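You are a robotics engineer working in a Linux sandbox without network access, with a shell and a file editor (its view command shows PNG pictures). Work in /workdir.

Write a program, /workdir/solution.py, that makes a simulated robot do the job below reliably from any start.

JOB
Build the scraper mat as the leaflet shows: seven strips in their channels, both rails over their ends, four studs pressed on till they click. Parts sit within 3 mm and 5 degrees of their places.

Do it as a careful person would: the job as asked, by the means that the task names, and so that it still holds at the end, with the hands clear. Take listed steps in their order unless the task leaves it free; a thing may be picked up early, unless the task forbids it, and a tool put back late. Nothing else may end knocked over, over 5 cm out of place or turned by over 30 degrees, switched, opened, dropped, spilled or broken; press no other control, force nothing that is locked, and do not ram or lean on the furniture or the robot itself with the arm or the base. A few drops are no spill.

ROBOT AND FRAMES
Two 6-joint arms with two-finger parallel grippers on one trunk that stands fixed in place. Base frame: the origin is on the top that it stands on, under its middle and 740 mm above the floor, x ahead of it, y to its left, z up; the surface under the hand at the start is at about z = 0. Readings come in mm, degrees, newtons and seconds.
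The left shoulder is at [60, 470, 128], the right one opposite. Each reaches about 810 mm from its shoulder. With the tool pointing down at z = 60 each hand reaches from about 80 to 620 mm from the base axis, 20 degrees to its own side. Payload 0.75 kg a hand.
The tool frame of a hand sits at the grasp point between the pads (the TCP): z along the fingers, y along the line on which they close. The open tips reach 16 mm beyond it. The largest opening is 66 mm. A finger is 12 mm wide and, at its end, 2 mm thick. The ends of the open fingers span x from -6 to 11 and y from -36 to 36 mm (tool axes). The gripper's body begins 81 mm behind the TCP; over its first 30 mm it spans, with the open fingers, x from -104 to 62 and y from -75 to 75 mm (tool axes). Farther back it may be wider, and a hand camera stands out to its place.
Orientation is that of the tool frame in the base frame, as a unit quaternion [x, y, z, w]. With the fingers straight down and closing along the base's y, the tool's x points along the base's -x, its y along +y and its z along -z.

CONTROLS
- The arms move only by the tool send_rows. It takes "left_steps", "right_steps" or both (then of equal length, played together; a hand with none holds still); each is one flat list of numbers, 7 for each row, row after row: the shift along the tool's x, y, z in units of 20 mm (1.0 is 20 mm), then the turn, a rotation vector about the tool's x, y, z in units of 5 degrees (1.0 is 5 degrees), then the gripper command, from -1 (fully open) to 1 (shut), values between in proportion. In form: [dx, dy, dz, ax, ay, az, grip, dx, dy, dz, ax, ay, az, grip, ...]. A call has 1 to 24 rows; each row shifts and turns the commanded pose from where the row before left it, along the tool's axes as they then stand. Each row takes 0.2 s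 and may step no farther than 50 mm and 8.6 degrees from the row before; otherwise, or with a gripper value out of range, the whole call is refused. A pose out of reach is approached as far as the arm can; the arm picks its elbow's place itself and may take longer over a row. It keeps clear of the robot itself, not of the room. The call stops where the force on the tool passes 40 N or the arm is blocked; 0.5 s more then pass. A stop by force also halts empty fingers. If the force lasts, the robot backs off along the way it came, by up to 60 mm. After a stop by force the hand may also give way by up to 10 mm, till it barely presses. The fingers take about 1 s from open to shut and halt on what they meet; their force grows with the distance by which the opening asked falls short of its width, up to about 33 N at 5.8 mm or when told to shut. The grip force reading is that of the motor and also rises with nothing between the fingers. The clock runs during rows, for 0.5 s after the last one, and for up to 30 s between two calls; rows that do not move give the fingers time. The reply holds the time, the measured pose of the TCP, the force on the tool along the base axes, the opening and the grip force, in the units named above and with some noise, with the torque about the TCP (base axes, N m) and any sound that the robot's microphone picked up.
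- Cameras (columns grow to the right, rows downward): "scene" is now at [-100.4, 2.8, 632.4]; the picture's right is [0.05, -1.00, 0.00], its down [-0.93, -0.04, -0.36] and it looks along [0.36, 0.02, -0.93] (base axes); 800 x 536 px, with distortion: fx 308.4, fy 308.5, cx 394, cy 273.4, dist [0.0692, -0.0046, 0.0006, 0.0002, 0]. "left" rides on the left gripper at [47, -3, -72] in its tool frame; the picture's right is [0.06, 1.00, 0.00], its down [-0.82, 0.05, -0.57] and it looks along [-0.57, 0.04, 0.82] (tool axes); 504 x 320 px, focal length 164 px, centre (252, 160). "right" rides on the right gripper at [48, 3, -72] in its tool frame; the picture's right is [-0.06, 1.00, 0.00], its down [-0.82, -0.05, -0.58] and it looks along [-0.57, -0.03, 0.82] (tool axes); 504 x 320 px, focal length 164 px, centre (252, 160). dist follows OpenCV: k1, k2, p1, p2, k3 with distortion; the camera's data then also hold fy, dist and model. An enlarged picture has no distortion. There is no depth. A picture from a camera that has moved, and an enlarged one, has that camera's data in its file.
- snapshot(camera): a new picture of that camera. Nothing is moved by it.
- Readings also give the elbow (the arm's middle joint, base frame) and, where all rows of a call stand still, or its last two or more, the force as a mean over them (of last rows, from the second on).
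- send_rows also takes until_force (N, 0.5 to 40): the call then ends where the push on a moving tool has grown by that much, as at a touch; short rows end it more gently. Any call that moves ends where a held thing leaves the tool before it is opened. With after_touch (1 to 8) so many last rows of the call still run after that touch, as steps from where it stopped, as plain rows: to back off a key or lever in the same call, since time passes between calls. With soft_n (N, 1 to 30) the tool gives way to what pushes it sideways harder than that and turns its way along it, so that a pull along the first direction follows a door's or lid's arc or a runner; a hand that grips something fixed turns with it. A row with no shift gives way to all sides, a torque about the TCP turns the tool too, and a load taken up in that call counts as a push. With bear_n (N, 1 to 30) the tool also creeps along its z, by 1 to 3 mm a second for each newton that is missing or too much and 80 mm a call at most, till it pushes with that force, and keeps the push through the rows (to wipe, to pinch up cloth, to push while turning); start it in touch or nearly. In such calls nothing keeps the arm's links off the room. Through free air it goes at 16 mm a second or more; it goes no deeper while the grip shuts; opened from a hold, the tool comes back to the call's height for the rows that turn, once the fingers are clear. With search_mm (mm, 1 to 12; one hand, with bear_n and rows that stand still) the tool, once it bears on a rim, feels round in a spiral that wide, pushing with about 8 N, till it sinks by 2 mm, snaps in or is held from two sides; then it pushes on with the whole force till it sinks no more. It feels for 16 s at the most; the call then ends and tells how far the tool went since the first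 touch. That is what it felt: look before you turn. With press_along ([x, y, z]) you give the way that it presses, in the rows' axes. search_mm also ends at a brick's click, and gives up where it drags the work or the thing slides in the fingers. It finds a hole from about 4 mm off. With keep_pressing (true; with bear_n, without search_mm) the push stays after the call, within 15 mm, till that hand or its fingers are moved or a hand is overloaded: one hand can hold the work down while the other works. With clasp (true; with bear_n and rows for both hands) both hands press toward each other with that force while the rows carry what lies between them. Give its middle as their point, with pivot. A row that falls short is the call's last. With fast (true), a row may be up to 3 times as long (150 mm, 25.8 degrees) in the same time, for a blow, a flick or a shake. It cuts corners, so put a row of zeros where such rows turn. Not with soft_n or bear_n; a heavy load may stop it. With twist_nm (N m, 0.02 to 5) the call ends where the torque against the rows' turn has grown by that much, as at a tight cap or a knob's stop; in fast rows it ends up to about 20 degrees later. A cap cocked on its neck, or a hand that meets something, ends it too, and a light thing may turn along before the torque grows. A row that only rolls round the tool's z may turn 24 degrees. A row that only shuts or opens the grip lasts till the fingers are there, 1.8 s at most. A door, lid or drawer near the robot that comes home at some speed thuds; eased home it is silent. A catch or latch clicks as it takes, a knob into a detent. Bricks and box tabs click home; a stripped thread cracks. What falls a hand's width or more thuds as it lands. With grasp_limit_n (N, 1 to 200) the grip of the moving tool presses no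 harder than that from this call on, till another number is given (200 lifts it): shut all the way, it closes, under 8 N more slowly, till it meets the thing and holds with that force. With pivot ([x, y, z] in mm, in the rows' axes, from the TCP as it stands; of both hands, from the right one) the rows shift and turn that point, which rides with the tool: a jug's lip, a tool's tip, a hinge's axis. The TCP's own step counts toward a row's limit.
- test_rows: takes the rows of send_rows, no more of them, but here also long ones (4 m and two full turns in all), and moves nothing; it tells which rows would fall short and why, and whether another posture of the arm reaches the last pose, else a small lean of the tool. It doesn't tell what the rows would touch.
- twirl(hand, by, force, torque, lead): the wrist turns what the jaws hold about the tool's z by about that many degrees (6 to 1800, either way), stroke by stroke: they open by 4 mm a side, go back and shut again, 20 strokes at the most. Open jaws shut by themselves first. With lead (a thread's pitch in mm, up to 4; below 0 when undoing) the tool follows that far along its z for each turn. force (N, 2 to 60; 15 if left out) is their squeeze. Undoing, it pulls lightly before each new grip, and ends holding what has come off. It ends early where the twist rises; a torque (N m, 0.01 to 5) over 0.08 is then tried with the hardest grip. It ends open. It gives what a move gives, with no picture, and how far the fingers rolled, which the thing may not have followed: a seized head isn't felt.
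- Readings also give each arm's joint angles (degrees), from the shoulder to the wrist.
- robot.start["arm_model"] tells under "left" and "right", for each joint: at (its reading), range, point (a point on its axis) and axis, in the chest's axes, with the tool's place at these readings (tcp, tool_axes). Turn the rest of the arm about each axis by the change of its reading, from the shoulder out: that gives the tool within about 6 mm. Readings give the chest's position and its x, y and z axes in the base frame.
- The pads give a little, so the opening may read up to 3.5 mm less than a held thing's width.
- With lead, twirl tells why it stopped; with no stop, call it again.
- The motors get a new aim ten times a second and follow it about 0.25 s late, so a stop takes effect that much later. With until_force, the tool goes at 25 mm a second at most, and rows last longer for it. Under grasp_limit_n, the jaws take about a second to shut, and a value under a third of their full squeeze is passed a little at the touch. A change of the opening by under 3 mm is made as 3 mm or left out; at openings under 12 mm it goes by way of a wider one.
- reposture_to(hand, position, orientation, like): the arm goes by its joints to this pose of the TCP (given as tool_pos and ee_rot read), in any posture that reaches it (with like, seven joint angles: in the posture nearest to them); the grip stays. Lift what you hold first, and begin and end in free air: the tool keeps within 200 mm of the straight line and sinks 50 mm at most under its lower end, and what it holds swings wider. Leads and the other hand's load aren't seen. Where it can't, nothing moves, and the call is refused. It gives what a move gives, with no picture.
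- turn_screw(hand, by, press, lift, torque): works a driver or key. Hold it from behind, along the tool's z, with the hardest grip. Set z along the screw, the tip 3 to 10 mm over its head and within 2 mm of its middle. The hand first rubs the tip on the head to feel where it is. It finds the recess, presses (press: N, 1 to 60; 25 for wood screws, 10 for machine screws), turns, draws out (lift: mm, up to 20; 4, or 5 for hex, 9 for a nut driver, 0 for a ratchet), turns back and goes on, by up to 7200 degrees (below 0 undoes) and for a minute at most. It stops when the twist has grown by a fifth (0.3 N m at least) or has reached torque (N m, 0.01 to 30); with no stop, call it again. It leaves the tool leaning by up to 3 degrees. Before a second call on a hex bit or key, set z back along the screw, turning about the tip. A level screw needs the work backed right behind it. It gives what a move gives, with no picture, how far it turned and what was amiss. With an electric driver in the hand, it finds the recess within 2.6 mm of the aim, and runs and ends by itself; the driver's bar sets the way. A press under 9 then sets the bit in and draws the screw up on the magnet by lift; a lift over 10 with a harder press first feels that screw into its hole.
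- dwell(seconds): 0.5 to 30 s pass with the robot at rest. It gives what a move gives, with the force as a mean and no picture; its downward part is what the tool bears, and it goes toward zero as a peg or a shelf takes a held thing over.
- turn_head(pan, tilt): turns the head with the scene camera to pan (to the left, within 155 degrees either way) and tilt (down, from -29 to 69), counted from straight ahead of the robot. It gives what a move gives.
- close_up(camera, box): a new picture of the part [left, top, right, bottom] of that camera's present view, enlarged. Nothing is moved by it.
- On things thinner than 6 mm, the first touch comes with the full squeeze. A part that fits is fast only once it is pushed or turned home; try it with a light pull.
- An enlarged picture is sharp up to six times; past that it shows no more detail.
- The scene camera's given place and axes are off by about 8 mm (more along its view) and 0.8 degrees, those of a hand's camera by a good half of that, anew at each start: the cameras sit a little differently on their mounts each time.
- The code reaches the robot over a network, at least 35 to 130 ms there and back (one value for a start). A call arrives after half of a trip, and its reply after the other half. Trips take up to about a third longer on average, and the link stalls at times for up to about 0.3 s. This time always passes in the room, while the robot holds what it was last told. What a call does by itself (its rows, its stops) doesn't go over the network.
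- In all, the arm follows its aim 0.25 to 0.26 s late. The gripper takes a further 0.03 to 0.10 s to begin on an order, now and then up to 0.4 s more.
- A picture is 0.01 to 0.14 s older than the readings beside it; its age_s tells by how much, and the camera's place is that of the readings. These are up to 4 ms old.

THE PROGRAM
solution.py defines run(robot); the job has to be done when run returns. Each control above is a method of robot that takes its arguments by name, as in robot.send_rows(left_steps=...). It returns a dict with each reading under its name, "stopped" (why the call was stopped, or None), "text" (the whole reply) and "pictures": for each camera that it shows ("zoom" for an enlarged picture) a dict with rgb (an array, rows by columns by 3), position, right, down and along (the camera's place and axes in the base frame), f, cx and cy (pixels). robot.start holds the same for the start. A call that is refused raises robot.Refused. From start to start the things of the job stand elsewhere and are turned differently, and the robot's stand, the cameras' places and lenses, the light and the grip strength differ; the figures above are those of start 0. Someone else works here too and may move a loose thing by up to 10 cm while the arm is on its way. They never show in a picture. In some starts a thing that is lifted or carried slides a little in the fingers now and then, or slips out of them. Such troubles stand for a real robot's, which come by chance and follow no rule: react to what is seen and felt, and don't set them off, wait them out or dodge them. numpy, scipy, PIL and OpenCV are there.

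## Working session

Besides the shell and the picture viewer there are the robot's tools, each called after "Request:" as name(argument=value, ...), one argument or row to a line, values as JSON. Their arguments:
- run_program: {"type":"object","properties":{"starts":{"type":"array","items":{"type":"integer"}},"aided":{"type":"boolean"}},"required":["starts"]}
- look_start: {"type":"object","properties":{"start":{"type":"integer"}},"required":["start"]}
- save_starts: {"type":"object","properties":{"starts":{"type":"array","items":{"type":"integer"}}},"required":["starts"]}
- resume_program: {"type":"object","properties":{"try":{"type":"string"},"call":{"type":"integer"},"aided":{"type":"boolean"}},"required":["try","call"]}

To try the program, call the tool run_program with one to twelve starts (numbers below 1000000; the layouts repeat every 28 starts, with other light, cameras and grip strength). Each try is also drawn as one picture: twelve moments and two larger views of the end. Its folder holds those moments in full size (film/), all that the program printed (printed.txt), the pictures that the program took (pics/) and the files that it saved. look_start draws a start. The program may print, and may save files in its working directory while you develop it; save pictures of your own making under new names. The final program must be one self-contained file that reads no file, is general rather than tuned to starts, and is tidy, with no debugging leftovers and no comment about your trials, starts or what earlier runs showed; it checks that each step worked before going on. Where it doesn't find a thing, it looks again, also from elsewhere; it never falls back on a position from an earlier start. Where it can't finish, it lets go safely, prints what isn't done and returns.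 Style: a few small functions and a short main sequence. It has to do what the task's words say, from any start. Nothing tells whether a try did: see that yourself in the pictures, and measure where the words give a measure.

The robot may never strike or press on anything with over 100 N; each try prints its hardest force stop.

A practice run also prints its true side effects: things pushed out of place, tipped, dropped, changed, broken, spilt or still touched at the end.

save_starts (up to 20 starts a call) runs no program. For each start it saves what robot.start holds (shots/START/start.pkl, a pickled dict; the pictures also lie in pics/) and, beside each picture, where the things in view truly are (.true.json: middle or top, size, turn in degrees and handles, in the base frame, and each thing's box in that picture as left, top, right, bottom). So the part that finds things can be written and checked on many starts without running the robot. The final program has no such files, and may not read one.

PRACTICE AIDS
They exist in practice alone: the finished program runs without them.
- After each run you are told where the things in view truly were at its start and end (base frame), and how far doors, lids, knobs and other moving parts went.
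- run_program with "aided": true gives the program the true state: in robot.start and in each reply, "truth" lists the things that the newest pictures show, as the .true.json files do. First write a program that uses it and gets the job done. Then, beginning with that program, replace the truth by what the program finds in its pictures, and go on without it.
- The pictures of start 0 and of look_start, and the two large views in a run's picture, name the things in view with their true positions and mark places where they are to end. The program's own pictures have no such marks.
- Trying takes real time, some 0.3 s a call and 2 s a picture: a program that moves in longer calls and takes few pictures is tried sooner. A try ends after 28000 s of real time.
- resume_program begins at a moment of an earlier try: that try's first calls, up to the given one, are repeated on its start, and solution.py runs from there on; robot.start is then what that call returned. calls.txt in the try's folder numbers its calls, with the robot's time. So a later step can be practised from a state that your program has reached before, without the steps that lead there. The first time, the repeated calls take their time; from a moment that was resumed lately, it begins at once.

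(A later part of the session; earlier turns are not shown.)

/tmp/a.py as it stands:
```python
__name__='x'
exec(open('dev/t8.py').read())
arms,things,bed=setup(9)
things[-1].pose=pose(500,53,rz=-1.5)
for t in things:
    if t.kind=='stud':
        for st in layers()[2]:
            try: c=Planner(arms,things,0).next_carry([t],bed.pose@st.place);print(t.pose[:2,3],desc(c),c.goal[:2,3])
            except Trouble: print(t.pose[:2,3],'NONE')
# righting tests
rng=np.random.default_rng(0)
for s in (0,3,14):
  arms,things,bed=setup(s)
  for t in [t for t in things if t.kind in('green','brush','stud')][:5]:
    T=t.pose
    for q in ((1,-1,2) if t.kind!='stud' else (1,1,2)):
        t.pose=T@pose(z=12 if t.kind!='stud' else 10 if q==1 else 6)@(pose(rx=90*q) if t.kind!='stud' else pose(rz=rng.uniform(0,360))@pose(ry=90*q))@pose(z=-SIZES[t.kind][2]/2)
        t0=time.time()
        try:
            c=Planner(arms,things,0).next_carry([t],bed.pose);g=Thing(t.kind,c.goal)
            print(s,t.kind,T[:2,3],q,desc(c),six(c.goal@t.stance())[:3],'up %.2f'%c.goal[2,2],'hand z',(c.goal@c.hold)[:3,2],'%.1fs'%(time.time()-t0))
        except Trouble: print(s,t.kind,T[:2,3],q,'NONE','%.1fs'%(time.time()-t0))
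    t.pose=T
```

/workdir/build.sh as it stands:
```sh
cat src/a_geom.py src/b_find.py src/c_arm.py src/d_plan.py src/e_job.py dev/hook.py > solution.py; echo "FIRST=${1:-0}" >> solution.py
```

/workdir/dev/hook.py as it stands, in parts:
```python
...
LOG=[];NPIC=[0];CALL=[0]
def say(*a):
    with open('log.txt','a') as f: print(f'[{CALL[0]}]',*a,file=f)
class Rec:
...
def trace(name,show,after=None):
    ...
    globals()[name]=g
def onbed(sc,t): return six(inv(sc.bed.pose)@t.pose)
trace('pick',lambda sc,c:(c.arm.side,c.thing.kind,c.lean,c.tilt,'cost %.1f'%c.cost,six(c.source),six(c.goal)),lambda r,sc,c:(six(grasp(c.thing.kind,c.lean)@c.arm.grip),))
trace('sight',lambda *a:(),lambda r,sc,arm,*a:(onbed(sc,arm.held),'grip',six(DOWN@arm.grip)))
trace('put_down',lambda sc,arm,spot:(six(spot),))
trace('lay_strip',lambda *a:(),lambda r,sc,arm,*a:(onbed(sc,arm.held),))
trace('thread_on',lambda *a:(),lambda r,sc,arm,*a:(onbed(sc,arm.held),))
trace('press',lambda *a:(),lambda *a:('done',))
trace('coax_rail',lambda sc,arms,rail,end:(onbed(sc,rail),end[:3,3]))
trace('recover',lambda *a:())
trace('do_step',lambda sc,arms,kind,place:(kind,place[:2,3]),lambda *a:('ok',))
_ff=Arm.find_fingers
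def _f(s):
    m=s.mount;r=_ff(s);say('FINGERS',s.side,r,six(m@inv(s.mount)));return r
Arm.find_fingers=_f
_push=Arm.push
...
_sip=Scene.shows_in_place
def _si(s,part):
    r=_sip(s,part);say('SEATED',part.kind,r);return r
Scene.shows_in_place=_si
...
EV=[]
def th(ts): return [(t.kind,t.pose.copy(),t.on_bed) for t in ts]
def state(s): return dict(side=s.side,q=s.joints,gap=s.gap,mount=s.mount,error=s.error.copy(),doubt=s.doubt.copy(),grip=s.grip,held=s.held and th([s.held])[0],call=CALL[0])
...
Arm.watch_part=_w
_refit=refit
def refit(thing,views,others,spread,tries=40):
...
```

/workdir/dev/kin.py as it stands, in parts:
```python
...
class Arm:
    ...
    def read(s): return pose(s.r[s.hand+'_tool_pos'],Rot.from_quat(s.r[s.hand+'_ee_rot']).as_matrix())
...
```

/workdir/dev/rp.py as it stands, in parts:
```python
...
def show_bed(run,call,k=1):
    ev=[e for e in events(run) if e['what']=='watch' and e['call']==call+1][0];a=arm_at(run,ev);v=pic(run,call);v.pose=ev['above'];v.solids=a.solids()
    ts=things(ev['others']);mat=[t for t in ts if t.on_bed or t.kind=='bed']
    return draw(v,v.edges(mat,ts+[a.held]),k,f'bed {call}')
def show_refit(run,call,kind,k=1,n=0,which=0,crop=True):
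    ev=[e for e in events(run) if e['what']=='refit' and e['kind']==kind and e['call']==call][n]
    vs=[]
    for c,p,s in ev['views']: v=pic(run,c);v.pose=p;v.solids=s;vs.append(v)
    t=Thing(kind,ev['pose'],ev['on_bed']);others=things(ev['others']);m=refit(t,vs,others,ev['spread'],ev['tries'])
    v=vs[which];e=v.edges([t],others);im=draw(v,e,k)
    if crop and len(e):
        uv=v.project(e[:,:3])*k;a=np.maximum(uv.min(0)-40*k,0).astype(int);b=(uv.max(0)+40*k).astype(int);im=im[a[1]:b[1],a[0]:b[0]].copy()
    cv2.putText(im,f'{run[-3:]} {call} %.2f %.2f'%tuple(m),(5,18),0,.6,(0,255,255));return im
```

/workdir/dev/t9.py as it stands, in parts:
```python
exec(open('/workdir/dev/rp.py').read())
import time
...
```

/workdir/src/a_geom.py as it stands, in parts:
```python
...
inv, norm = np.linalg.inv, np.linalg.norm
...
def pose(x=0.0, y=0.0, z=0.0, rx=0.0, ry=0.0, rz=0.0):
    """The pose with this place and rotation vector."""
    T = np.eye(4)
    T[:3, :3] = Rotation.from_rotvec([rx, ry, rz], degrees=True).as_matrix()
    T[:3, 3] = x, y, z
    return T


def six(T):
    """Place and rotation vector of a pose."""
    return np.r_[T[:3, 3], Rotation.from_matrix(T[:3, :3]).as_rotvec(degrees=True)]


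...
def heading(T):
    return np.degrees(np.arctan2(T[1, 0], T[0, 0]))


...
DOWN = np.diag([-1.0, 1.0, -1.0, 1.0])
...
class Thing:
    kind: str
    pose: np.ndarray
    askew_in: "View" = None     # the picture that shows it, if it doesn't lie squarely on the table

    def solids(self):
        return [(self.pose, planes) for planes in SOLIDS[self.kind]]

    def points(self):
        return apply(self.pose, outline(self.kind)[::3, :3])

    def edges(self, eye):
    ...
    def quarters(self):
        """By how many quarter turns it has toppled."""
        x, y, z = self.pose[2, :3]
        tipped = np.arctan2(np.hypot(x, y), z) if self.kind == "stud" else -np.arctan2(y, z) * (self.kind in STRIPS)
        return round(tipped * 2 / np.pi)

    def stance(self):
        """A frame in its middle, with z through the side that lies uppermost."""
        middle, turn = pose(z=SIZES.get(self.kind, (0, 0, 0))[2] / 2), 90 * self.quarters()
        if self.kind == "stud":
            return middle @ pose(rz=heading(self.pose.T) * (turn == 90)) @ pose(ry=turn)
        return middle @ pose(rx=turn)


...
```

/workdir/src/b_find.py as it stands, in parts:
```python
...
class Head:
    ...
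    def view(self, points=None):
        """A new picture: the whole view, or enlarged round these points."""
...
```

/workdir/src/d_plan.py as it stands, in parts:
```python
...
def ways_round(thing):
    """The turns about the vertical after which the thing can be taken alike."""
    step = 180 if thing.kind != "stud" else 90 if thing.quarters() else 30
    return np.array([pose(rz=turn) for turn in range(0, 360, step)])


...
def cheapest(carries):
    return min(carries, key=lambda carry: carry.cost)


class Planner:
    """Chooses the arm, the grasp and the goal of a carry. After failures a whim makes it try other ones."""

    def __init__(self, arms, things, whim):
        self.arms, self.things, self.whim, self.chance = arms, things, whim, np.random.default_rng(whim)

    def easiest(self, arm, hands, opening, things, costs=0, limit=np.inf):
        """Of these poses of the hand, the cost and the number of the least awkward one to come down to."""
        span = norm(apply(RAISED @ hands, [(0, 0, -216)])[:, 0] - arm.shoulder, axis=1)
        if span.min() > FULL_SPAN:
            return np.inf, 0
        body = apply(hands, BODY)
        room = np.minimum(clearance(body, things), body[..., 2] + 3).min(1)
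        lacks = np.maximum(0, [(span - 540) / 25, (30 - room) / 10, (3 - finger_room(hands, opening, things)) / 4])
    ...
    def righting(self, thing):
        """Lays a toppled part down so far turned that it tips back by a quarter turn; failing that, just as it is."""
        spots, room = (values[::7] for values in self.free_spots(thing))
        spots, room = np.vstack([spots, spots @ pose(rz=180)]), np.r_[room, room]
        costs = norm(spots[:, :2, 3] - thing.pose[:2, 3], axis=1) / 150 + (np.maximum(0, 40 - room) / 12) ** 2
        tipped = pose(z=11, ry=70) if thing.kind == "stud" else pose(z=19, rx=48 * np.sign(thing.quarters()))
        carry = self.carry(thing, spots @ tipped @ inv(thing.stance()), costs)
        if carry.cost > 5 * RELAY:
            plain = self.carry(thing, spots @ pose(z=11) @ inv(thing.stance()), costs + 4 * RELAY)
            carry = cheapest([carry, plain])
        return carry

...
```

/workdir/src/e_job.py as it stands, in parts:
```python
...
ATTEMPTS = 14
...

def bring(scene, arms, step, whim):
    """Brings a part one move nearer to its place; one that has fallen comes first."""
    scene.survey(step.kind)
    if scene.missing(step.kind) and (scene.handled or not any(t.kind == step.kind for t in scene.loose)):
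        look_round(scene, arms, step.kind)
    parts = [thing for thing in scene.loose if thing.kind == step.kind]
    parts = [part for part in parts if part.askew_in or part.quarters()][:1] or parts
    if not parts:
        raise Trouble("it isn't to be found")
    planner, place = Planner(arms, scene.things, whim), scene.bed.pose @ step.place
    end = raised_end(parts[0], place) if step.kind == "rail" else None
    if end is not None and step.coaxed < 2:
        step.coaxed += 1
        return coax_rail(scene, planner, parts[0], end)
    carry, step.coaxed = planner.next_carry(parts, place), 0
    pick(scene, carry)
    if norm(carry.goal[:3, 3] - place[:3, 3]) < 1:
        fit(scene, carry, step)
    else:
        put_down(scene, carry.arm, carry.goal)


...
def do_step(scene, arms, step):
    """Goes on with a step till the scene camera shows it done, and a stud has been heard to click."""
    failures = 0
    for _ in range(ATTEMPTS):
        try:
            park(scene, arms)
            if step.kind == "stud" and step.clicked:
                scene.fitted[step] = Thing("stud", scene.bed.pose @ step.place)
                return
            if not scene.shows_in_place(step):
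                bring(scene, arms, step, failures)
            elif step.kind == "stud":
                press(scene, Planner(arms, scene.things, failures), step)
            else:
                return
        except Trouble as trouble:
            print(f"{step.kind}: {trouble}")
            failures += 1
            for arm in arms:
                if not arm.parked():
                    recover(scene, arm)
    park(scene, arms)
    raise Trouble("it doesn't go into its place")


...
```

```bash
cd /workdir; sed -i 's/askew_in: "View" = None     #/askew_in: object = None     #/' src/a_geom.py; timeout 550 python3 /tmp/a.py
```

```text
[ 40. -89.] L:5 [453. 138.]
[ 40. -89.] L:4 [237. 138.]
[ 40. -89.] R12:3 [ 453. -138.]
[ 40. -89.] R12:2 [ 237. -138.]
[ 613. -207.] R24:11 [170. -40.]
[ 613. -207.] R34:9 [237. 138.]
[ 613. -207.] R24:7 [ 453. -138.]
[ 613. -207.] R24:6 [ 237. -138.]
[ 604. -262.] R12:6 [170.  40.]
[ 604. -262.] R24:4 [237. 138.]
[ 604. -262.] R12:2 [ 453. -138.]
[ 604. -262.] R12:1 [ 237. -138.]
[ 135. -270.] R:6 [170. -40.]
[ 135. -270.] R:5 [170.  40.]
[ 135. -270.] R:2 [ 453. -138.]
[ 135. -270.] R:0 [ 237. -138.]
0 brush [333. 242.] 1 L:6 [130. 280.  19.] up 0.74 hand z [ 0.    0.74 -0.67] 0.8s
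0 brush [333. 242.] -1 L:5 [110. 180.  19.] up 0.74 hand z [ 0.74 -0.   -0.67] 0.6s
0 brush [333. 242.] 2 L:6 [130. 280.  19.] up -0.67 hand z [ 0.    0.74 -0.67] 0.8s
0 green [ 249. -296.] 1 R:5 [ 310. -500.   19.] up 0.74 hand z [ 0.37 -0.64 -0.67] 0.7s
0 green [ 249. -296.] -1 R:5 [ 350. -460.   19.] up 0.74 hand z [ 0.    0.74 -0.67] 0.6s
0 green [ 249. -296.] 2 R:5 [ 310. -500.   19.] up -0.67 hand z [ 0.37 -0.64 -0.67] 0.7s
0 brush [290. 415.] 1 L:7 [110. 180.  19.] up 0.74 hand z [ 0.74 -0.   -0.67] 0.7s
0 brush [290. 415.] -1 L:6 [110. 180.  19.] up 0.74 hand z [ 0.74 -0.   -0.67] 0.5s
0 brush [290. 415.] 2 L:7 [110. 180.  19.] up -0.67 hand z [ 0.74 -0.   -0.67] 0.7s
0 stud [ 447. -157.] 1 NONE 0.3s
0 stud [ 447. -157.] 1 NONE 0.2s
0 stud [ 447. -157.] 2 R24:9 [ 430. -160.   11.] up -0.34 hand z [ 0.    0.72 -0.69] 1.0s
0 stud [ 511. -267.] 1 NONE 0.2s
0 stud [ 511. -267.] 1 R34:32 [ 450. -320.   11.] up 0.00 hand z [-0.28  0.48 -0.83] 0.6s
0 stud [ 511. -267.] 2 R:21 [ 430. -320.   11.] up -1.00 hand z [ 0.  0. -1.] 4.5s
3 brush [228. 233.] 1 L:5 [110. 180.  19.] up 0.74 hand z [-0.74  0.   -0.67] 0.8s
3 brush [228. 233.] -1 L:5 [130. 160.  19.] up 0.74 hand z [ 0.64 -0.37 -0.67] 0.8s
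3 brush [228. 233.] 2 L:5 [110. 180.  19.] up -0.67 hand z [-0.74  0.   -0.67] 0.8s
3 green [ 340. -260.] 1 R:5 [ 350. -440.   19.] up 0.74 hand z [ 0.   -0.74 -0.67] 0.8s
3 green [ 340. -260.] -1 R:5 [ 390. -420.   19.] up 0.74 hand z [ 0.    0.74 -0.67] 0.6s
3 green [ 340. -260.] 2 R:5 [ 350. -440.   19.] up -0.67 hand z [ 0.   -0.74 -0.67] 0.7s
3 brush [362. 414.] 1 L:4 [450. 420.  19.] up 0.74 hand z [ 0.   -0.74 -0.67] 0.4s
3 brush [362. 414.] -1 L:4 [470. 460.  19.] up 0.74 hand z [ 0.    0.74 -0.67] 0.5s
3 brush [362. 414.] 2 L:4 [450. 420.  19.] up -0.67 hand z [ 0.   -0.74 -0.67] 0.5s
3 stud [ 573. -241.] 1 NONE 0.2s
3 stud [ 573. -241.] 1 NONE 0.2s
3 stud [ 573. -241.] 2 R24:24 [ 470. -440.   11.] up -1.00 hand z [ 0.35  0.2  -0.91] 2.6s
3 stud [  88. -231.] 1 R34:32 [ 110. -200.   11.] up 0.00 hand z [-0.   -0.56 -0.83] 0.8s
3 stud [  88. -231.] 1 R34:31 [ 110. -200.   11.] up 0.00 hand z [-0.   -0.56 -0.83] 0.8s
3 stud [  88. -231.] 2 R24:5 [ 110. -180.   11.] up -0.34 hand z [ 0.62  0.36 -0.69] 1.8s
14 brush [296. 307.] 1 L:5 [130. 160.  19.] up 0.74 hand z [-0.74  0.   -0.67] 0.7s
14 brush [296. 307.] -1 L:5 [170. 200.  19.] up 0.74 hand z [ 0.74 -0.   -0.67] 0.6s
14 brush [296. 307.] 2 L:5 [130. 160.  19.] up -0.67 hand z [-0.74  0.   -0.67] 0.8s
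14 green [ 172. -157.] 1 R:4 [ 130. -160.   19.] up 0.74 hand z [ 0.64  0.37 -0.67] 0.6s
14 green [ 172. -157.] -1 R:4 [ 110. -160.   19.] up 0.74 hand z [-0.64  0.37 -0.67] 0.6s
14 green [ 172. -157.] 2 R:4 [ 130. -160.   19.] up -0.67 hand z [ 0.64  0.37 -0.67] 0.6s
14 brush [318. 468.] 1 L:6 [110. 220.  19.] up 0.74 hand z [-0.74  0.   -0.67] 0.7s
14 brush [318. 468.] -1 L:6 [110. 220.  19.] up 0.74 hand z [ 0.74 -0.   -0.67] 0.6s
14 brush [318. 468.] 2 L:6 [110. 220.  19.] up -0.67 hand z [-0.74  0.   -0.67] 0.7s
14 stud [419. -97.] 1 NONE 0.2s
14 stud [419. -97.] 1 NONE 0.2s
14 stud [419. -97.] 2 R12:12 [ 270. -220.   11.] up -0.34 hand z [-0.73  0.42 -0.53] 2.9s
14 stud [ 565. -212.] 1 NONE 0.2s
14 stud [ 565. -212.] 1 NONE 0.2s
14 stud [ 565. -212.] 2 R12:22 [ 470. -240.   11.] up -1.00 hand z [ 0.21 -0.   -0.98] 4.0s
```

```bash
cd /workdir; python3 - <<'E'
s=open('src/a_geom.py').read()
s=s.replace('''            return middle @ pose(rz=heading(self.pose.T) * (turn == 90)) @ pose(ry=turn)''','''            return middle @ pose(rz=np.degrees(np.arctan2(*self.pose[2, 1::-1])) * (turn == 90)) @ pose(ry=turn)''')
open('src/a_geom.py','w').write(s)
s=open('src/d_plan.py').read()
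s=s.replace('''        carry = self.carry(thing, spots @ tipped @ inv(thing.stance()), costs)
''','''        turns = ways_round(thing) if abs(thing.quarters()) == 2 else [pose()]
        carry = cheapest(self.carry(thing, spots @ tipped @ turn @ inv(thing.stance()), costs) for turn in turns)
''')
open('src/d_plan.py','w').write(s)
E
sed -i 's/for t in \[t for t in things if t.kind in(.green.,.brush.,.stud.)\]\[:5\]:/for t in [t for t in things if t.kind=="stud"]:/' /tmp/a.py; timeout 550 python3 /tmp/a.py | tail -36; python3 dev/t9.py | tail -1
```

```text
0 stud [ 447. -157.] 1 R24:23 [ 430. -200.   11.] up 0.00 hand z [ 0.35  0.2  -0.91] 1.8s
0 stud [ 447. -157.] 1 R12:23 [ 390. -160.   11.] up 0.00 hand z [-0.1  -0.18 -0.98] 2.4s
0 stud [ 447. -157.] 2 R24:9 [ 430. -160.   11.] up -0.34 hand z [ 0.    0.72 -0.69] 3.2s
0 stud [ 511. -267.] 1 R24:6 [ 470. -500.   11.] up 0.94 hand z [ 0.36  0.62 -0.69] 1.5s
0 stud [ 511. -267.] 1 R24:8 [ 470. -500.   11.] up 0.94 hand z [ 0.36  0.62 -0.69] 1.9s
0 stud [ 511. -267.] 2 R24:7 [ 470. -500.   11.] up -0.34 hand z [ 0.36  0.62 -0.69] 8.0s
0 stud [  -4. -198.] 1 R24:6 [110. 180.  11.] up 0.94 hand z [ 0.36  0.62 -0.69] 1.7s
0 stud [  -4. -198.] 1 R24:6 [110. 180.  11.] up 0.94 hand z [ 0.36  0.62 -0.69] 2.1s
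0 stud [  -4. -198.] 2 R24:6 [110. 180.  11.] up -0.34 hand z [ 0.36  0.62 -0.69] 7.0s
0 stud [ 453. -252.] 1 R24:5 [ 470. -240.   11.] up 0.94 hand z [ 0.36  0.62 -0.69] 1.7s
0 stud [ 453. -252.] 1 R24:6 [ 470. -240.   11.] up 0.94 hand z [ 0.36  0.62 -0.69] 1.8s
0 stud [ 453. -252.] 2 R24:5 [ 470. -240.   11.] up -0.34 hand z [ 0.36  0.62 -0.69] 7.8s
3 stud [ 573. -241.] 1 R12:25 [ 430. -400.   11.] up 0.00 hand z [-0.21  0.   -0.98] 1.8s
3 stud [ 573. -241.] 1 R24:24 [ 470. -440.   11.] up 0.00 hand z [ 0.35  0.2  -0.91] 3.4s
3 stud [ 573. -241.] 2 R24:6 [ 450. -400.   11.] up -0.34 hand z [ 0.36  0.62 -0.69] 5.2s
3 stud [  88. -231.] 1 R24:5 [ 110. -180.   11.] up 0.94 hand z [ 0.62  0.36 -0.69] 1.9s
3 stud [  88. -231.] 1 R:20 [ 130. -240.   11.] up 0.00 hand z [ 0.  0. -1.] 5.2s
3 stud [  88. -231.] 2 R24:5 [ 110. -180.   11.] up -0.34 hand z [ 0.62  0.36 -0.69] 7.4s
3 stud [ 176. -392.] 1 R24:5 [ 230. -340.   11.] up 0.94 hand z [ 0.    0.72 -0.69] 1.1s
3 stud [ 176. -392.] 1 R24:5 [ 230. -340.   11.] up 0.94 hand z [ 0.    0.72 -0.69] 1.3s
3 stud [ 176. -392.] 2 R24:5 [ 230. -340.   11.] up -0.34 hand z [ 0.    0.72 -0.69] 7.3s
3 stud [503. -20.] 1 R24:25 [ 470. -140.   11.] up 0.00 hand z [ 0.2   0.35 -0.91] 1.7s
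3 stud [503. -20.] 1 L34:8 [170.  60.  11.] up 0.94 hand z [ 0.29  0.51 -0.81] 0.5s
3 stud [503. -20.] 2 R34:9 [170. -40.  11.] up -0.34 hand z [ 0.29 -0.51 -0.81] 3.0s
14 stud [419. -97.] 1 R24:7 [150. 160.  11.] up 0.94 hand z [ 0.36  0.62 -0.69] 2.1s
14 stud [419. -97.] 1 R12:10 [ 270. -220.   11.] up 0.94 hand z [-0.73  0.42 -0.53] 2.6s
14 stud [419. -97.] 2 R24:8 [150. 160.  11.] up -0.34 hand z [ 0.36  0.62 -0.69] 9.4s
14 stud [ 565. -212.] 1 R12:22 [ 470. -240.   11.] up 0.00 hand z [ 0.21 -0.   -0.98] 4.0s
14 stud [ 565. -212.] 1 R12:23 [ 470. -240.   11.] up 0.00 hand z [-0.21  0.   -0.98] 3.7s
14 stud [ 565. -212.] 2 R34:6 [ 470. -240.   11.] up -0.34 hand z [-0.    0.59 -0.81] 5.3s
14 stud [266. -95.] 1 R24:8 [150. 160.  11.] up 0.94 hand z [ 0.36  0.62 -0.69] 2.7s
14 stud [266. -95.] 1 R24:6 [150. 160.  11.] up 0.94 hand z [ 0.36  0.62 -0.69] 2.4s
14 stud [266. -95.] 2 R24:6 [150. 160.  11.] up -0.34 hand z [ 0.36  0.62 -0.69] 10.8s
14 stud [ 327. -244.] 1 R24:6 [ 370. -280.   11.] up 0.94 hand z [ 0.62 -0.36 -0.69] 2.3s
14 stud [ 327. -244.] 1 R24:6 [ 370. -280.   11.] up 0.94 hand z [ 0.62 -0.36 -0.69] 2.2s
14 stud [ 327. -244.] 2 R24:5 [ 370. -280.   11.] up -0.34 hand z [ 0.62 -0.36 -0.69] 7.7s
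017_start121 [ 484. -140.    0.    0.    0.    0.]Traceback (most recent call last):
  File "/workdir/dev/t9.py", line 37, in <module>
    ims+=[crop(v,t,known) for t in ts[:2]]
          ~~~~^^^^^^^^^^^
  File "/workdir/dev/t9.py", line 16, in crop
    e=v.edges([t],known);uv=v.project(t.points());k=int(np.clip(size/(np.ptp(uv,axis=0).max()+30),1,8)+.5)
  File "<string>", line 253, in edges
AttributeError: 'tuple' object has no attribute 'edges'
```

```bash
cd /workdir; python3 - <<'E'
s=open('src/d_plan.py').read()
s=s.replace('''    """Chooses the arm, the grasp and the goal of a carry. After failures a whim makes it try other ones."""

    def __init__(self, arms, things, whim):
        self.arms, self.things, self.whim, self.chance = arms, things, whim, np.random.default_rng(whim)
''','''    """Chooses the arm, the grasp and the goal of a carry. In later attempts a whim makes it try other ones."""

    def __init__(self, arms, things, attempt):
        self.arms, self.things = arms, things
        self.whim, self.chance = max(0, attempt - 1), np.random.default_rng(attempt)
''')
open('src/d_plan.py','w').write(s)
s=open('src/e_job.py').read()
s=s.replace("def bring(scene, arms, step, whim):","def bring(scene, arms, step, attempt):").replace("Planner(arms, scene.things, whim)","Planner(arms, scene.things, attempt)")
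s=s.replace("    failures = 0\n    for _ in range(ATTEMPTS):","    for attempt in range(ATTEMPTS):").replace("            failures += 1\n","").replace("failures","attempt")
open('src/e_job.py','w').write(s)

s=open('dev/hook.py').read()
a=s.index('def onbed(');b=s.index('_ff=Arm')
s=s[:a]+'''def onbed(sc,t): return six(inv(sc.bed.pose)@t.pose)
def tt(t): return (t.kind,six(t.pose@t.stance()),'q%d'%t.quarters(),'askew' if t.askew_in else '')
trace('pick',lambda sc,c:(c.arm.side,*tt(c.thing),'cost %.1f'%c.cost,'hold',six(inv(c.thing.stance())@c.approach@DOWN),'goal',six(c.goal)),lambda r,sc,c:(six(c.hold@c.arm.grip),))
trace('sight',lambda *a:(),lambda r,sc,arm,*a:(onbed(sc,arm.held),'grip',six(DOWN@arm.grip)))
trace('put_down',lambda sc,arm,spot:(six(spot),))
trace('lay_strip',lambda *a:(),lambda r,sc,arm,*a:(onbed(sc,arm.held),))
trace('thread_on',lambda *a:(),lambda r,sc,arm,*a:(onbed(sc,arm.held),))
trace('press',lambda *a:(),lambda r,sc,p,st:(st.clicked,))
trace('coax_rail',lambda sc,arms,rail,end:(onbed(sc,rail),end[:3,3]))
trace('recover',lambda *a:())
trace('look_round',lambda *a:(a[2],))
trace('bring',lambda sc,arms,st,n:(st.kind,n))
trace('do_step',lambda sc,arms,st:(st.kind,st.place[:2,3]),lambda *a:('ok',))
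'''+s[b:]
s=s.replace('''def _si(s,part):
    r=_sip(s,part);say('SEATED',part.kind,r);return r''','''def _si(s,step):
    h=s.handled;r=_sip(s,step);say('SEATED' if h or r else 'empty',step.kind,r);return r''')
s=s.replace("def th(ts): return [(t.kind,t.pose.copy(),t.on_bed) for t in ts]","def th(ts): return [(t.kind,t.pose.copy()) for t in ts]")
a=s.index('_refit=refit')
s=s[:a]+'''_refit=refit;QUIET=[0]
def refit(thing,views,others,spread,tries=40):
    T=thing.pose;m=_refit(thing,views,others,spread,tries)
    if QUIET[0]: return m
    say('  refit',thing.kind,'match %.2f %.2f'%tuple(m),'moved',np.array2string(six(inv(T)@thing.pose),precision=2),'at',six(thing.pose))
    EV.append(dict(what='refit',call=CALL[0],kind=thing.kind,pose=T,views=[(v.call,v.pose,v.solids) for v in views],others=th([t for t in others if t is not thing]),spread=spread,tries=tries))
    return m
_rec=recognise
def recognise(view,kind,place,known):
    QUIET[0]=1;r=_rec(view,kind,place,known);QUIET[0]=0
    say('  recognise',kind,six(place)[[0,1,5]],'-> %.1f %.2f'%r[:2],*(tt(r[2]) if r[2] else ()))
    EV.append(dict(what='recognise',call=CALL[0],kind=kind,place=place,view=(view.call,view.pose,view.solids),others=th(known),found=r[2] and r[2].pose))
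    return r
_cand=candidates
def candidates(view,kind,known,before=None):
    r=_cand(view,kind,known,before)
    EV.append(dict(what='candidates',call=CALL[0],kind=kind,view=(view.call,view.pose,view.solids),before=before and (before.call,before.pose),others=th(known),found=r))
    return r
_run=run
def run(robot):
    try: _run(Rec(robot))
    finally: pickle.dump(LOG,open('log.pkl','wb'));pickle.dump(EV,open('ev.pkl','wb'))
'''
open('dev/hook.py','w').write(s)
s=open('dev/rp.py').read()
s=s.replace("Thing(kind,ev['pose'],ev['on_bed'])","Thing(kind,ev['pose'])").replace("if t.on_bed or t.kind=='bed'","if t.pose[2,3]>1 or t.kind=='bed'")
open('dev/rp.py','w').write(s)
E
cat > build.sh <<'E'
# sh build.sh [extra dev files] -> solution.py with the development hook
cat src/a_geom.py src/b_find.py src/c_arm.py src/d_plan.py src/e_job.py dev/hook.py "$@" > solution.py
E
cat > dev/sum.sh <<'E'
#!/bin/sh
# summary of runs: sh dev/sum.sh 016
for d in runs/$1_*; do echo "== $d $(grep -c 'DO_STEP -> ok' $d/log.txt)/22 steps, $(tail -1 $d/calls.txt)"; grep -E "TROUBLE in (bring|press)|SEATED .* False|COAX|LOOK_R|REFUSED|heard: [^s]|PICK [lr].*(q[-12]|askew)" $d/log.txt | cut -c1-${2:-125}; done
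E
sh build.sh; python3 -m pyflakes solution.py 2>&1 | head; python3 -c "exec(open('solution.py').read())"
```

```text
python3.13: No module named pyflakes
```

Request:
run_program(
  starts=[111,113,118,121,122,112],
)

```text
start 111: the program ran to its end; ended at 681 s after 571 calls; force stops 1, the hardest at 40 N; side effects: none; picture: runs/018_start111/film.png
truly, at the start (base frame, mm): grey felt strip middle [337.0, -251.0, 11.0], turned -92.0 degrees; black brush strip middle [350.0, 199.0, 11.0], turned -89.0 degrees; red felt strip middle [326.0, 308.0, 11.0], turned -91.0 degrees; green felt strip middle [446.0, -482.0, 11.0], turned -110.0 degrees; red felt strip middle [346.0, -198.0, 11.0], turned -88.0 degrees; black brush strip middle [420.0, 383.0, 11.0], turned 91.0 degrees; grey felt strip middle [339.0, 248.0, 11.0], turned -90.0 degrees; locking rail middle [388.0, 515.0, 4.0], turned 1.0 degrees; locking rail middle [523.0, -334.0, 4.0], turned 179.0 degrees; yellow press stud middle [332.0, -380.0, 6.0], turned -89.0 degrees; yellow press stud middle [177.0, -270.0, 6.0], turned -32.0 degrees; yellow press stud middle [297.0, -308.0, 6.0], turned -46.0 degrees; yellow press stud middle [190.0, -334.0, 6.0], turned 36.0 degrees
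truly, at the end (base frame, mm): grey felt strip middle [346.0, -109.0, 16.0], turned -90.0 degrees; black brush strip middle [346.0, -73.0, 16.0], turned 90.0 degrees; red felt strip middle [346.0, 35.0, 16.0], turned -90.0 degrees; green felt strip middle [346.0, -1.0, 16.0], turned -90.0 degrees; red felt strip middle [346.0, -36.0, 16.0], turned -90.0 degrees; black brush strip middle [345.0, 71.0, 16.0], turned 90.0 degrees; grey felt strip middle [346.0, 108.0, 16.0], turned -90.0 degrees; locking rail middle [238.0, -1.0, 16.0], turned -90.0 degrees; locking rail middle [453.0, 0.0, 16.0], turned -90.0 degrees; yellow press stud middle [453.0, 138.0, 26.0], turned -24.0 degrees; yellow press stud middle [454.0, -138.0, 26.0], turned -37.0 degrees; yellow press stud middle [237.0, 137.0, 26.0], turned -46.0 degrees; yellow press stud middle [238.0, -139.0, 26.0], turned 81.0 degrees
red: stopped in row 5 (right hand): the held thing left the tool; the commanded pose is now the measured one
red: it is no longer there
stud: stopped in row 3 (left hand): the force on the tool passed its limit at 40 N (the readings are from after the stop); the commanded pose is now the measured one

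start 113: the program ran to its end; ended at 331 s after 348 calls; force stops 1, the hardest at 40 N; side effects: wj rail is still touched; picture: runs/018_start113/film.png
truly, at the start (base frame, mm): grey felt strip middle [396.0, -258.0, 11.0], turned -86.0 degrees; black brush strip middle [324.0, 231.0, 11.0], turned -83.0 degrees; red felt strip middle [368.0, 558.0, 11.0], turned 111.0 degrees; green felt strip middle [293.0, -355.0, 11.0], turned -92.0 degrees; red felt strip middle [273.0, -192.0, 11.0], turned -88.0 degrees; black brush strip middle [340.0, 372.0, 11.0], turned -93.0 degrees; grey felt strip middle [361.0, 300.0, 11.0], turned -96.0 degrees; locking rail middle [352.0, 436.0, 4.0], turned -176.0 degrees; locking rail middle [320.0, -474.0, 4.0], turned -16.0 degrees; yellow press stud middle [123.0, -142.0, 6.0], turned -44.0 degrees; yellow press stud middle [588.0, -341.0, 6.0], turned 33.0 degrees; yellow press stud middle [448.0, -195.0, 6.0], turned 63.0 degrees; yellow press stud middle [209.0, -264.0, 6.0], turned 37.0 degrees; rubber mat bed middle [345.0, 0.0, 14.0], turned -90.0 degrees; leaflet middle [606.0, 48.0, 133.0], turned -87.0 degrees
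truly, at the end (base frame, mm): grey felt strip middle [329.0, -70.0, 16.0], turned -87.0 degrees; black brush strip middle [327.0, -34.0, 16.0], turned 93.0 degrees; red felt strip middle [322.0, 74.0, 16.0], turned 93.0 degrees; green felt strip middle [324.0, 38.0, 16.0], turned -87.0 degrees; red felt strip middle [326.0, 2.0, 16.0], turned -87.0 degrees; black brush strip middle [320.0, 110.0, 16.0], turned -87.0 degrees; grey felt strip middle [317.0, 146.0, 16.0], turned -87.0 degrees; locking rail middle [351.0, 118.0, 35.0], turned 93.0 degrees; locking rail middle [320.0, -474.0, 4.0], turned -16.0 degrees; yellow press stud middle [123.0, -142.0, 6.0], turned -44.0 degrees; yellow press stud middle [588.0, -341.0, 6.0], turned 33.0 degrees; yellow press stud middle [448.0, -195.0, 6.0], turned 63.0 degrees; yellow press stud middle [209.0, -264.0, 6.0], turned 37.0 degrees; rubber mat bed middle [324.0, 38.0, 14.0], turned -87.0 degrees; leaflet middle [606.0, 48.0, 133.0], turned -87.0 degrees
rail: stopped in row 10 (left hand): the force on the tool passed its limit at 40 N (the readings are from after the stop); the commanded pose is now the measured one
rail: refused: row 1 steps farther than a row can; nothing moved
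rail: refused: row 1 steps farther than a row can; nothing moved
rail: refused: row 1 steps farther than a row can; nothing moved
rail: refused: row 1 steps farther than a row can; nothing moved
rail: refused: row 1 steps farther than a row can; nothing moved
rail: refused: row 1 steps farther than a row can; nothing moved
rail: refused: row 1 steps farther than a row can; nothing moved
rail: refused: row 1 steps farther than a row can; nothing moved
rail: refused: row 1 steps farther than a row can; nothing moved
rail: refused: row 1 steps farther than a row can; nothing moved
rail: refused: row 1 steps farther than a row can; nothing moved
rail: refused: row 1 steps farther than a row can; nothing moved
rail: refused: row 1 steps farther than a row can; nothing moved
Not done (refused: row 1 steps farther than a row can; nothing moved): rail, rail, stud, stud, stud, stud

start 118: the program ran to its end; ended at 1256 s after 928 calls; force stops 1, the hardest at 40 N; side effects: none; picture: runs/018_start118/film.png
truly, at the start (base frame, mm): grey felt strip middle [505.0, -273.0, 11.0], turned -81.0 degrees; black brush strip middle [288.0, 296.0, 11.0], turned -87.0 degrees; red felt strip middle [459.0, 409.0, 11.0], turned -93.0 degrees; green felt strip middle [241.0, -187.0, 11.0], turned -69.0 degrees; red felt strip middle [354.0, -86.0, 11.0], turned -88.0 degrees; black brush strip middle [315.0, 485.0, 11.0], turned -86.0 degrees; grey felt strip middle [397.0, 352.0, 11.0], turned -93.0 degrees; locking rail middle [437.0, 604.0, 4.0], turned -25.0 degrees; locking rail middle [518.0, -376.0, 4.0], turned 179.0 degrees; yellow press stud middle [277.0, -320.0, 6.0], turned -61.0 degrees; yellow press stud middle [96.0, -151.0, 6.0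], turned 59.0 degrees; yellow press stud middle [410.0, -197.0, 6.0], turned 26.0 degrees; yellow press stud middle [154.0, -279.0, 6.0], turned 95.0 degrees; rubber mat bed middle [345.0, 100.0, 14.0], turned -90.0 degrees; leaflet middle [602.0, 74.0, 133.0], turned -88.0 degrees
truly, at the end (base frame, mm): grey felt strip middle [344.0, -7.0, 16.0], turned -90.0 degrees; black brush strip middle [344.0, 29.0, 16.0], turned -90.0 degrees; red felt strip middle [345.0, 137.0, 16.0], turned -90.0 degrees; green felt strip middle [345.0, 101.0, 16.0], turned 90.0 degrees; red felt strip middle [345.0, 65.0, 16.0], turned -90.0 degrees; black brush strip middle [345.0, 173.0, 16.0], turned -90.0 degrees; grey felt strip middle [344.0, 210.0, 16.0], turned -90.0 degrees; locking rail middle [453.0, 101.0, 16.0], turned -90.0 degrees; locking rail middle [237.0, 102.0, 16.0], turned -90.0 degrees; yellow press stud middle [453.0, -37.0, 26.0], turned -35.0 degrees; yellow press stud middle [453.0, 239.0, 26.0], turned 119.0 degrees; yellow press stud middle [237.0, -37.0, 26.0], turned 165.0 degrees; yellow press stud middle [237.0, 239.0, 26.0], turned 42.0 degrees
red: stopped in row 10 (left hand): the held thing left the tool; the commanded pose is now the measured one
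red: stopped in row 5 (right hand): the held thing left the tool; the commanded pose is now the measured one
rail: stopped in row 5 (right hand): the held thing left the tool; the commanded pose is now the measured one
stud: stopped in row 3 (right hand): the force on the tool passed its limit at 40 N (the readings are from after the stop); the commanded pose is now the measured one
stud: the grasp has missed
stud: stopped in row 6 (right hand): the held thing left the tool; the commanded pose is now the measured one

start 121: the program ran to its end; ended at 741 s after 641 calls; force stops 1, the hardest at 40 N; side effects: none; picture: runs/018_start121/film.png
truly, at the start (base frame, mm): grey felt strip middle [317.0, -251.0, 11.0], turned -87.0 degrees; black brush strip middle [355.0, 180.0, 11.0], turned -88.0 degrees; red felt strip middle [380.0, 309.0, 11.0], turned -87.0 degrees; green felt strip middle [167.0, -319.0, 11.0], turned -90.0 degrees; red felt strip middle [331.0, -185.0, 11.0], turned -91.0 degrees; black brush strip middle [359.0, 375.0, 11.0], turned -84.0 degrees; grey felt strip middle [335.0, 244.0, 11.0], turned -88.0 degrees; locking rail middle [332.0, 490.0, 4.0], turned 23.0 degrees; locking rail middle [470.0, -427.0, 4.0], turned -39.0 degrees; yellow press stud middle [40.0, -89.0, 6.0], turned -104.0 degrees; yellow press stud middle [613.0, -207.0, 6.0], turned 170.0 degrees; yellow press stud middle [604.0, -262.0, 6.0], turned 102.0 degrees; yellow press stud middle [135.0, -270.0, 6.0], turned -160.0 degrees; rubber mat bed middle [345.0, 0.0, 14.0], turned -90.0 degrees
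truly, at the end (base frame, mm): grey felt strip middle [343.0, -110.0, 16.0], turned -90.0 degrees; black brush strip middle [344.0, -74.0, 16.0], turned 90.0 degrees; red felt strip middle [344.0, 35.0, 16.0], turned -90.0 degrees; green felt strip middle [344.0, -2.0, 16.0], turned -90.0 degrees; red felt strip middle [344.0, -38.0, 16.0], turned -90.0 degrees; black brush strip middle [344.0, 71.0, 16.0], turned -90.0 degrees; grey felt strip middle [344.0, 107.0, 16.0], turned -90.0 degrees; locking rail middle [236.0, -1.0, 16.0], turned -90.0 degrees; locking rail middle [452.0, -2.0, 16.0], turned 90.0 degrees; yellow press stud middle [452.0, -140.0, 26.0], turned -102.0 degrees; yellow press stud middle [236.0, -140.0, 26.0], turned -11.0 degrees; yellow press stud middle [236.0, 136.0, 26.0], turned 129.0 degrees; yellow press stud middle [452.0, 136.0, 26.0], turned -127.0 degrees
red: it is no longer there
grey: stopped in row 1 (right hand): the held thing left the tool; the commanded pose is now the measured one
stud: stopped in row 3 (right hand): the force on the tool passed its limit at 40 N (the readings are from after the stop); the commanded pose is now the measured one

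start 122: the program ran to its end; ended at 785 s after 668 calls; force stops 0; side effects: none; picture: runs/018_start122/film.png
truly, at the start (base frame, mm): grey felt strip middle [354.0, -148.0, 11.0], turned -88.0 degrees; black brush strip middle [348.0, 306.0, 11.0], turned -88.0 degrees; red felt strip middle [327.0, 418.0, 11.0], turned -99.0 degrees; green felt strip middle [315.0, -214.0, 11.0], turned -92.0 degrees; red felt strip middle [501.0, -95.0, 11.0], turned 0.0 degrees; black brush strip middle [326.0, 504.0, 11.0], turned 88.0 degrees; grey felt strip middle [317.0, 358.0, 11.0], turned -90.0 degrees; locking rail middle [296.0, 625.0, 4.0], turned -151.0 degrees; locking rail middle [379.0, -319.0, 4.0], turned 1.0 degrees; yellow press stud middle [577.0, -149.0, 6.0], turned 173.0 degrees; yellow press stud middle [96.0, 6.0, 6.0], turned 15.0 degrees; yellow press stud middle [169.0, -61.0, 6.0], turned -76.0 degrees; yellow press stud middle [386.0, -266.0, 6.0], turned -140.0 degrees; rubber mat bed middle [345.0, 100.0, 14.0], turned -90.0 degrees; leaflet middle [629.0, 100.0, 133.0], turned -90.0 degrees
truly, at the end (base frame, mm): grey felt strip middle [343.0, -7.0, 16.0], turned -90.0 degrees; black brush strip middle [343.0, 30.0, 16.0], turned -90.0 degrees; red felt strip middle [344.0, 138.0, 16.0], turned -90.0 degrees; green felt strip middle [344.0, 102.0, 16.0], turned 90.0 degrees; red felt strip middle [344.0, 65.0, 16.0], turned 90.0 degrees; black brush strip middle [343.0, 174.0, 16.0], turned 90.0 degrees; grey felt strip middle [343.0, 210.0, 16.0], turned -90.0 degrees; locking rail middle [452.0, 102.0, 16.0], turned 90.0 degrees; locking rail middle [235.0, 101.0, 16.0], turned 90.0 degrees;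 yellow press stud middle [236.0, -37.0, 26.0], turned 113.0 degrees; yellow press stud middle [235.0, 239.0, 26.0], turned -52.0 degrees; yellow press stud middle [451.0, 240.0, 26.0], turned -44.0 degrees; yellow press stud middle [452.0, -36.0, 26.0], turned -108.0 degrees
brush: stopped in row 5 (left hand): the held thing left the tool; the commanded pose is now the measured one
stud: refused: row 3 steps farther than a row can; nothing moved
stud: refused: row 3 steps farther than a row can; nothing moved
stud: the grasp has missed

start 112: the program ran to its end; ended at 766 s after 604 calls; force stops 0; side effects: none; picture: runs/018_start112/film.png
truly, at the start (base frame, mm): grey felt strip middle [260.0, -206.0, 11.0], turned -95.0 degrees; black brush strip middle [333.0, 242.0, 11.0], turned -92.0 degrees; red felt strip middle [254.0, 373.0, 11.0], turned -91.0 degrees; green felt strip middle [249.0, -296.0, 11.0], turned -86.0 degrees; red felt strip middle [189.0, -147.0, 11.0], turned 95.0 degrees; black brush strip middle [290.0, 415.0, 11.0], turned -90.0 degrees; grey felt strip middle [393.0, 316.0, 11.0], turned 95.0 degrees; locking rail middle [402.0, 476.0, 4.0], turned 1.0 degrees; locking rail middle [318.0, -382.0, 4.0], turned 179.0 degrees; yellow press stud middle [447.0, -157.0, 6.0], turned -105.0 degrees; yellow press stud middle [511.0, -267.0, 6.0], turned -166.0 degrees; yellow press stud middle [-4.0, -198.0, 6.0], turned 75.0 degrees; yellow press stud middle [453.0, -252.0, 6.0], turned -100.0 degrees; rubber mat bed middle [295.0, 50.0, 14.0], turned -90.0 degrees; leaflet middle [579.0, 50.0, 133.0], turned -90.0 degrees
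truly, at the end (base frame, mm): grey felt strip middle [295.0, -57.0, 16.0], turned -90.0 degrees; black brush strip middle [294.0, -21.0, 16.0], turned -90.0 degrees; red felt strip middle [295.0, 88.0, 16.0], turned -90.0 degrees; green felt strip middle [295.0, 51.0, 16.0], turned -90.0 degrees; red felt strip middle [295.0, 15.0, 16.0], turned 90.0 degrees; black brush strip middle [295.0, 124.0, 16.0], turned -90.0 degrees; grey felt strip middle [294.0, 160.0, 16.0], turned 90.0 degrees; locking rail middle [403.0, 52.0, 16.0], turned -90.0 degrees; locking rail middle [187.0, 51.0, 16.0], turned -90.0 degrees; yellow press stud middle [402.0, 190.0, 26.0], turned -95.0 degrees; yellow press stud middle [403.0, -86.0, 26.0], turned -108.0 degrees; yellow press stud middle [186.0, 189.0, 26.0], turned 105.0 degrees; yellow press stud middle [187.0, -87.0, 26.0], turned -52.0 degrees
red: it is no longer there
```

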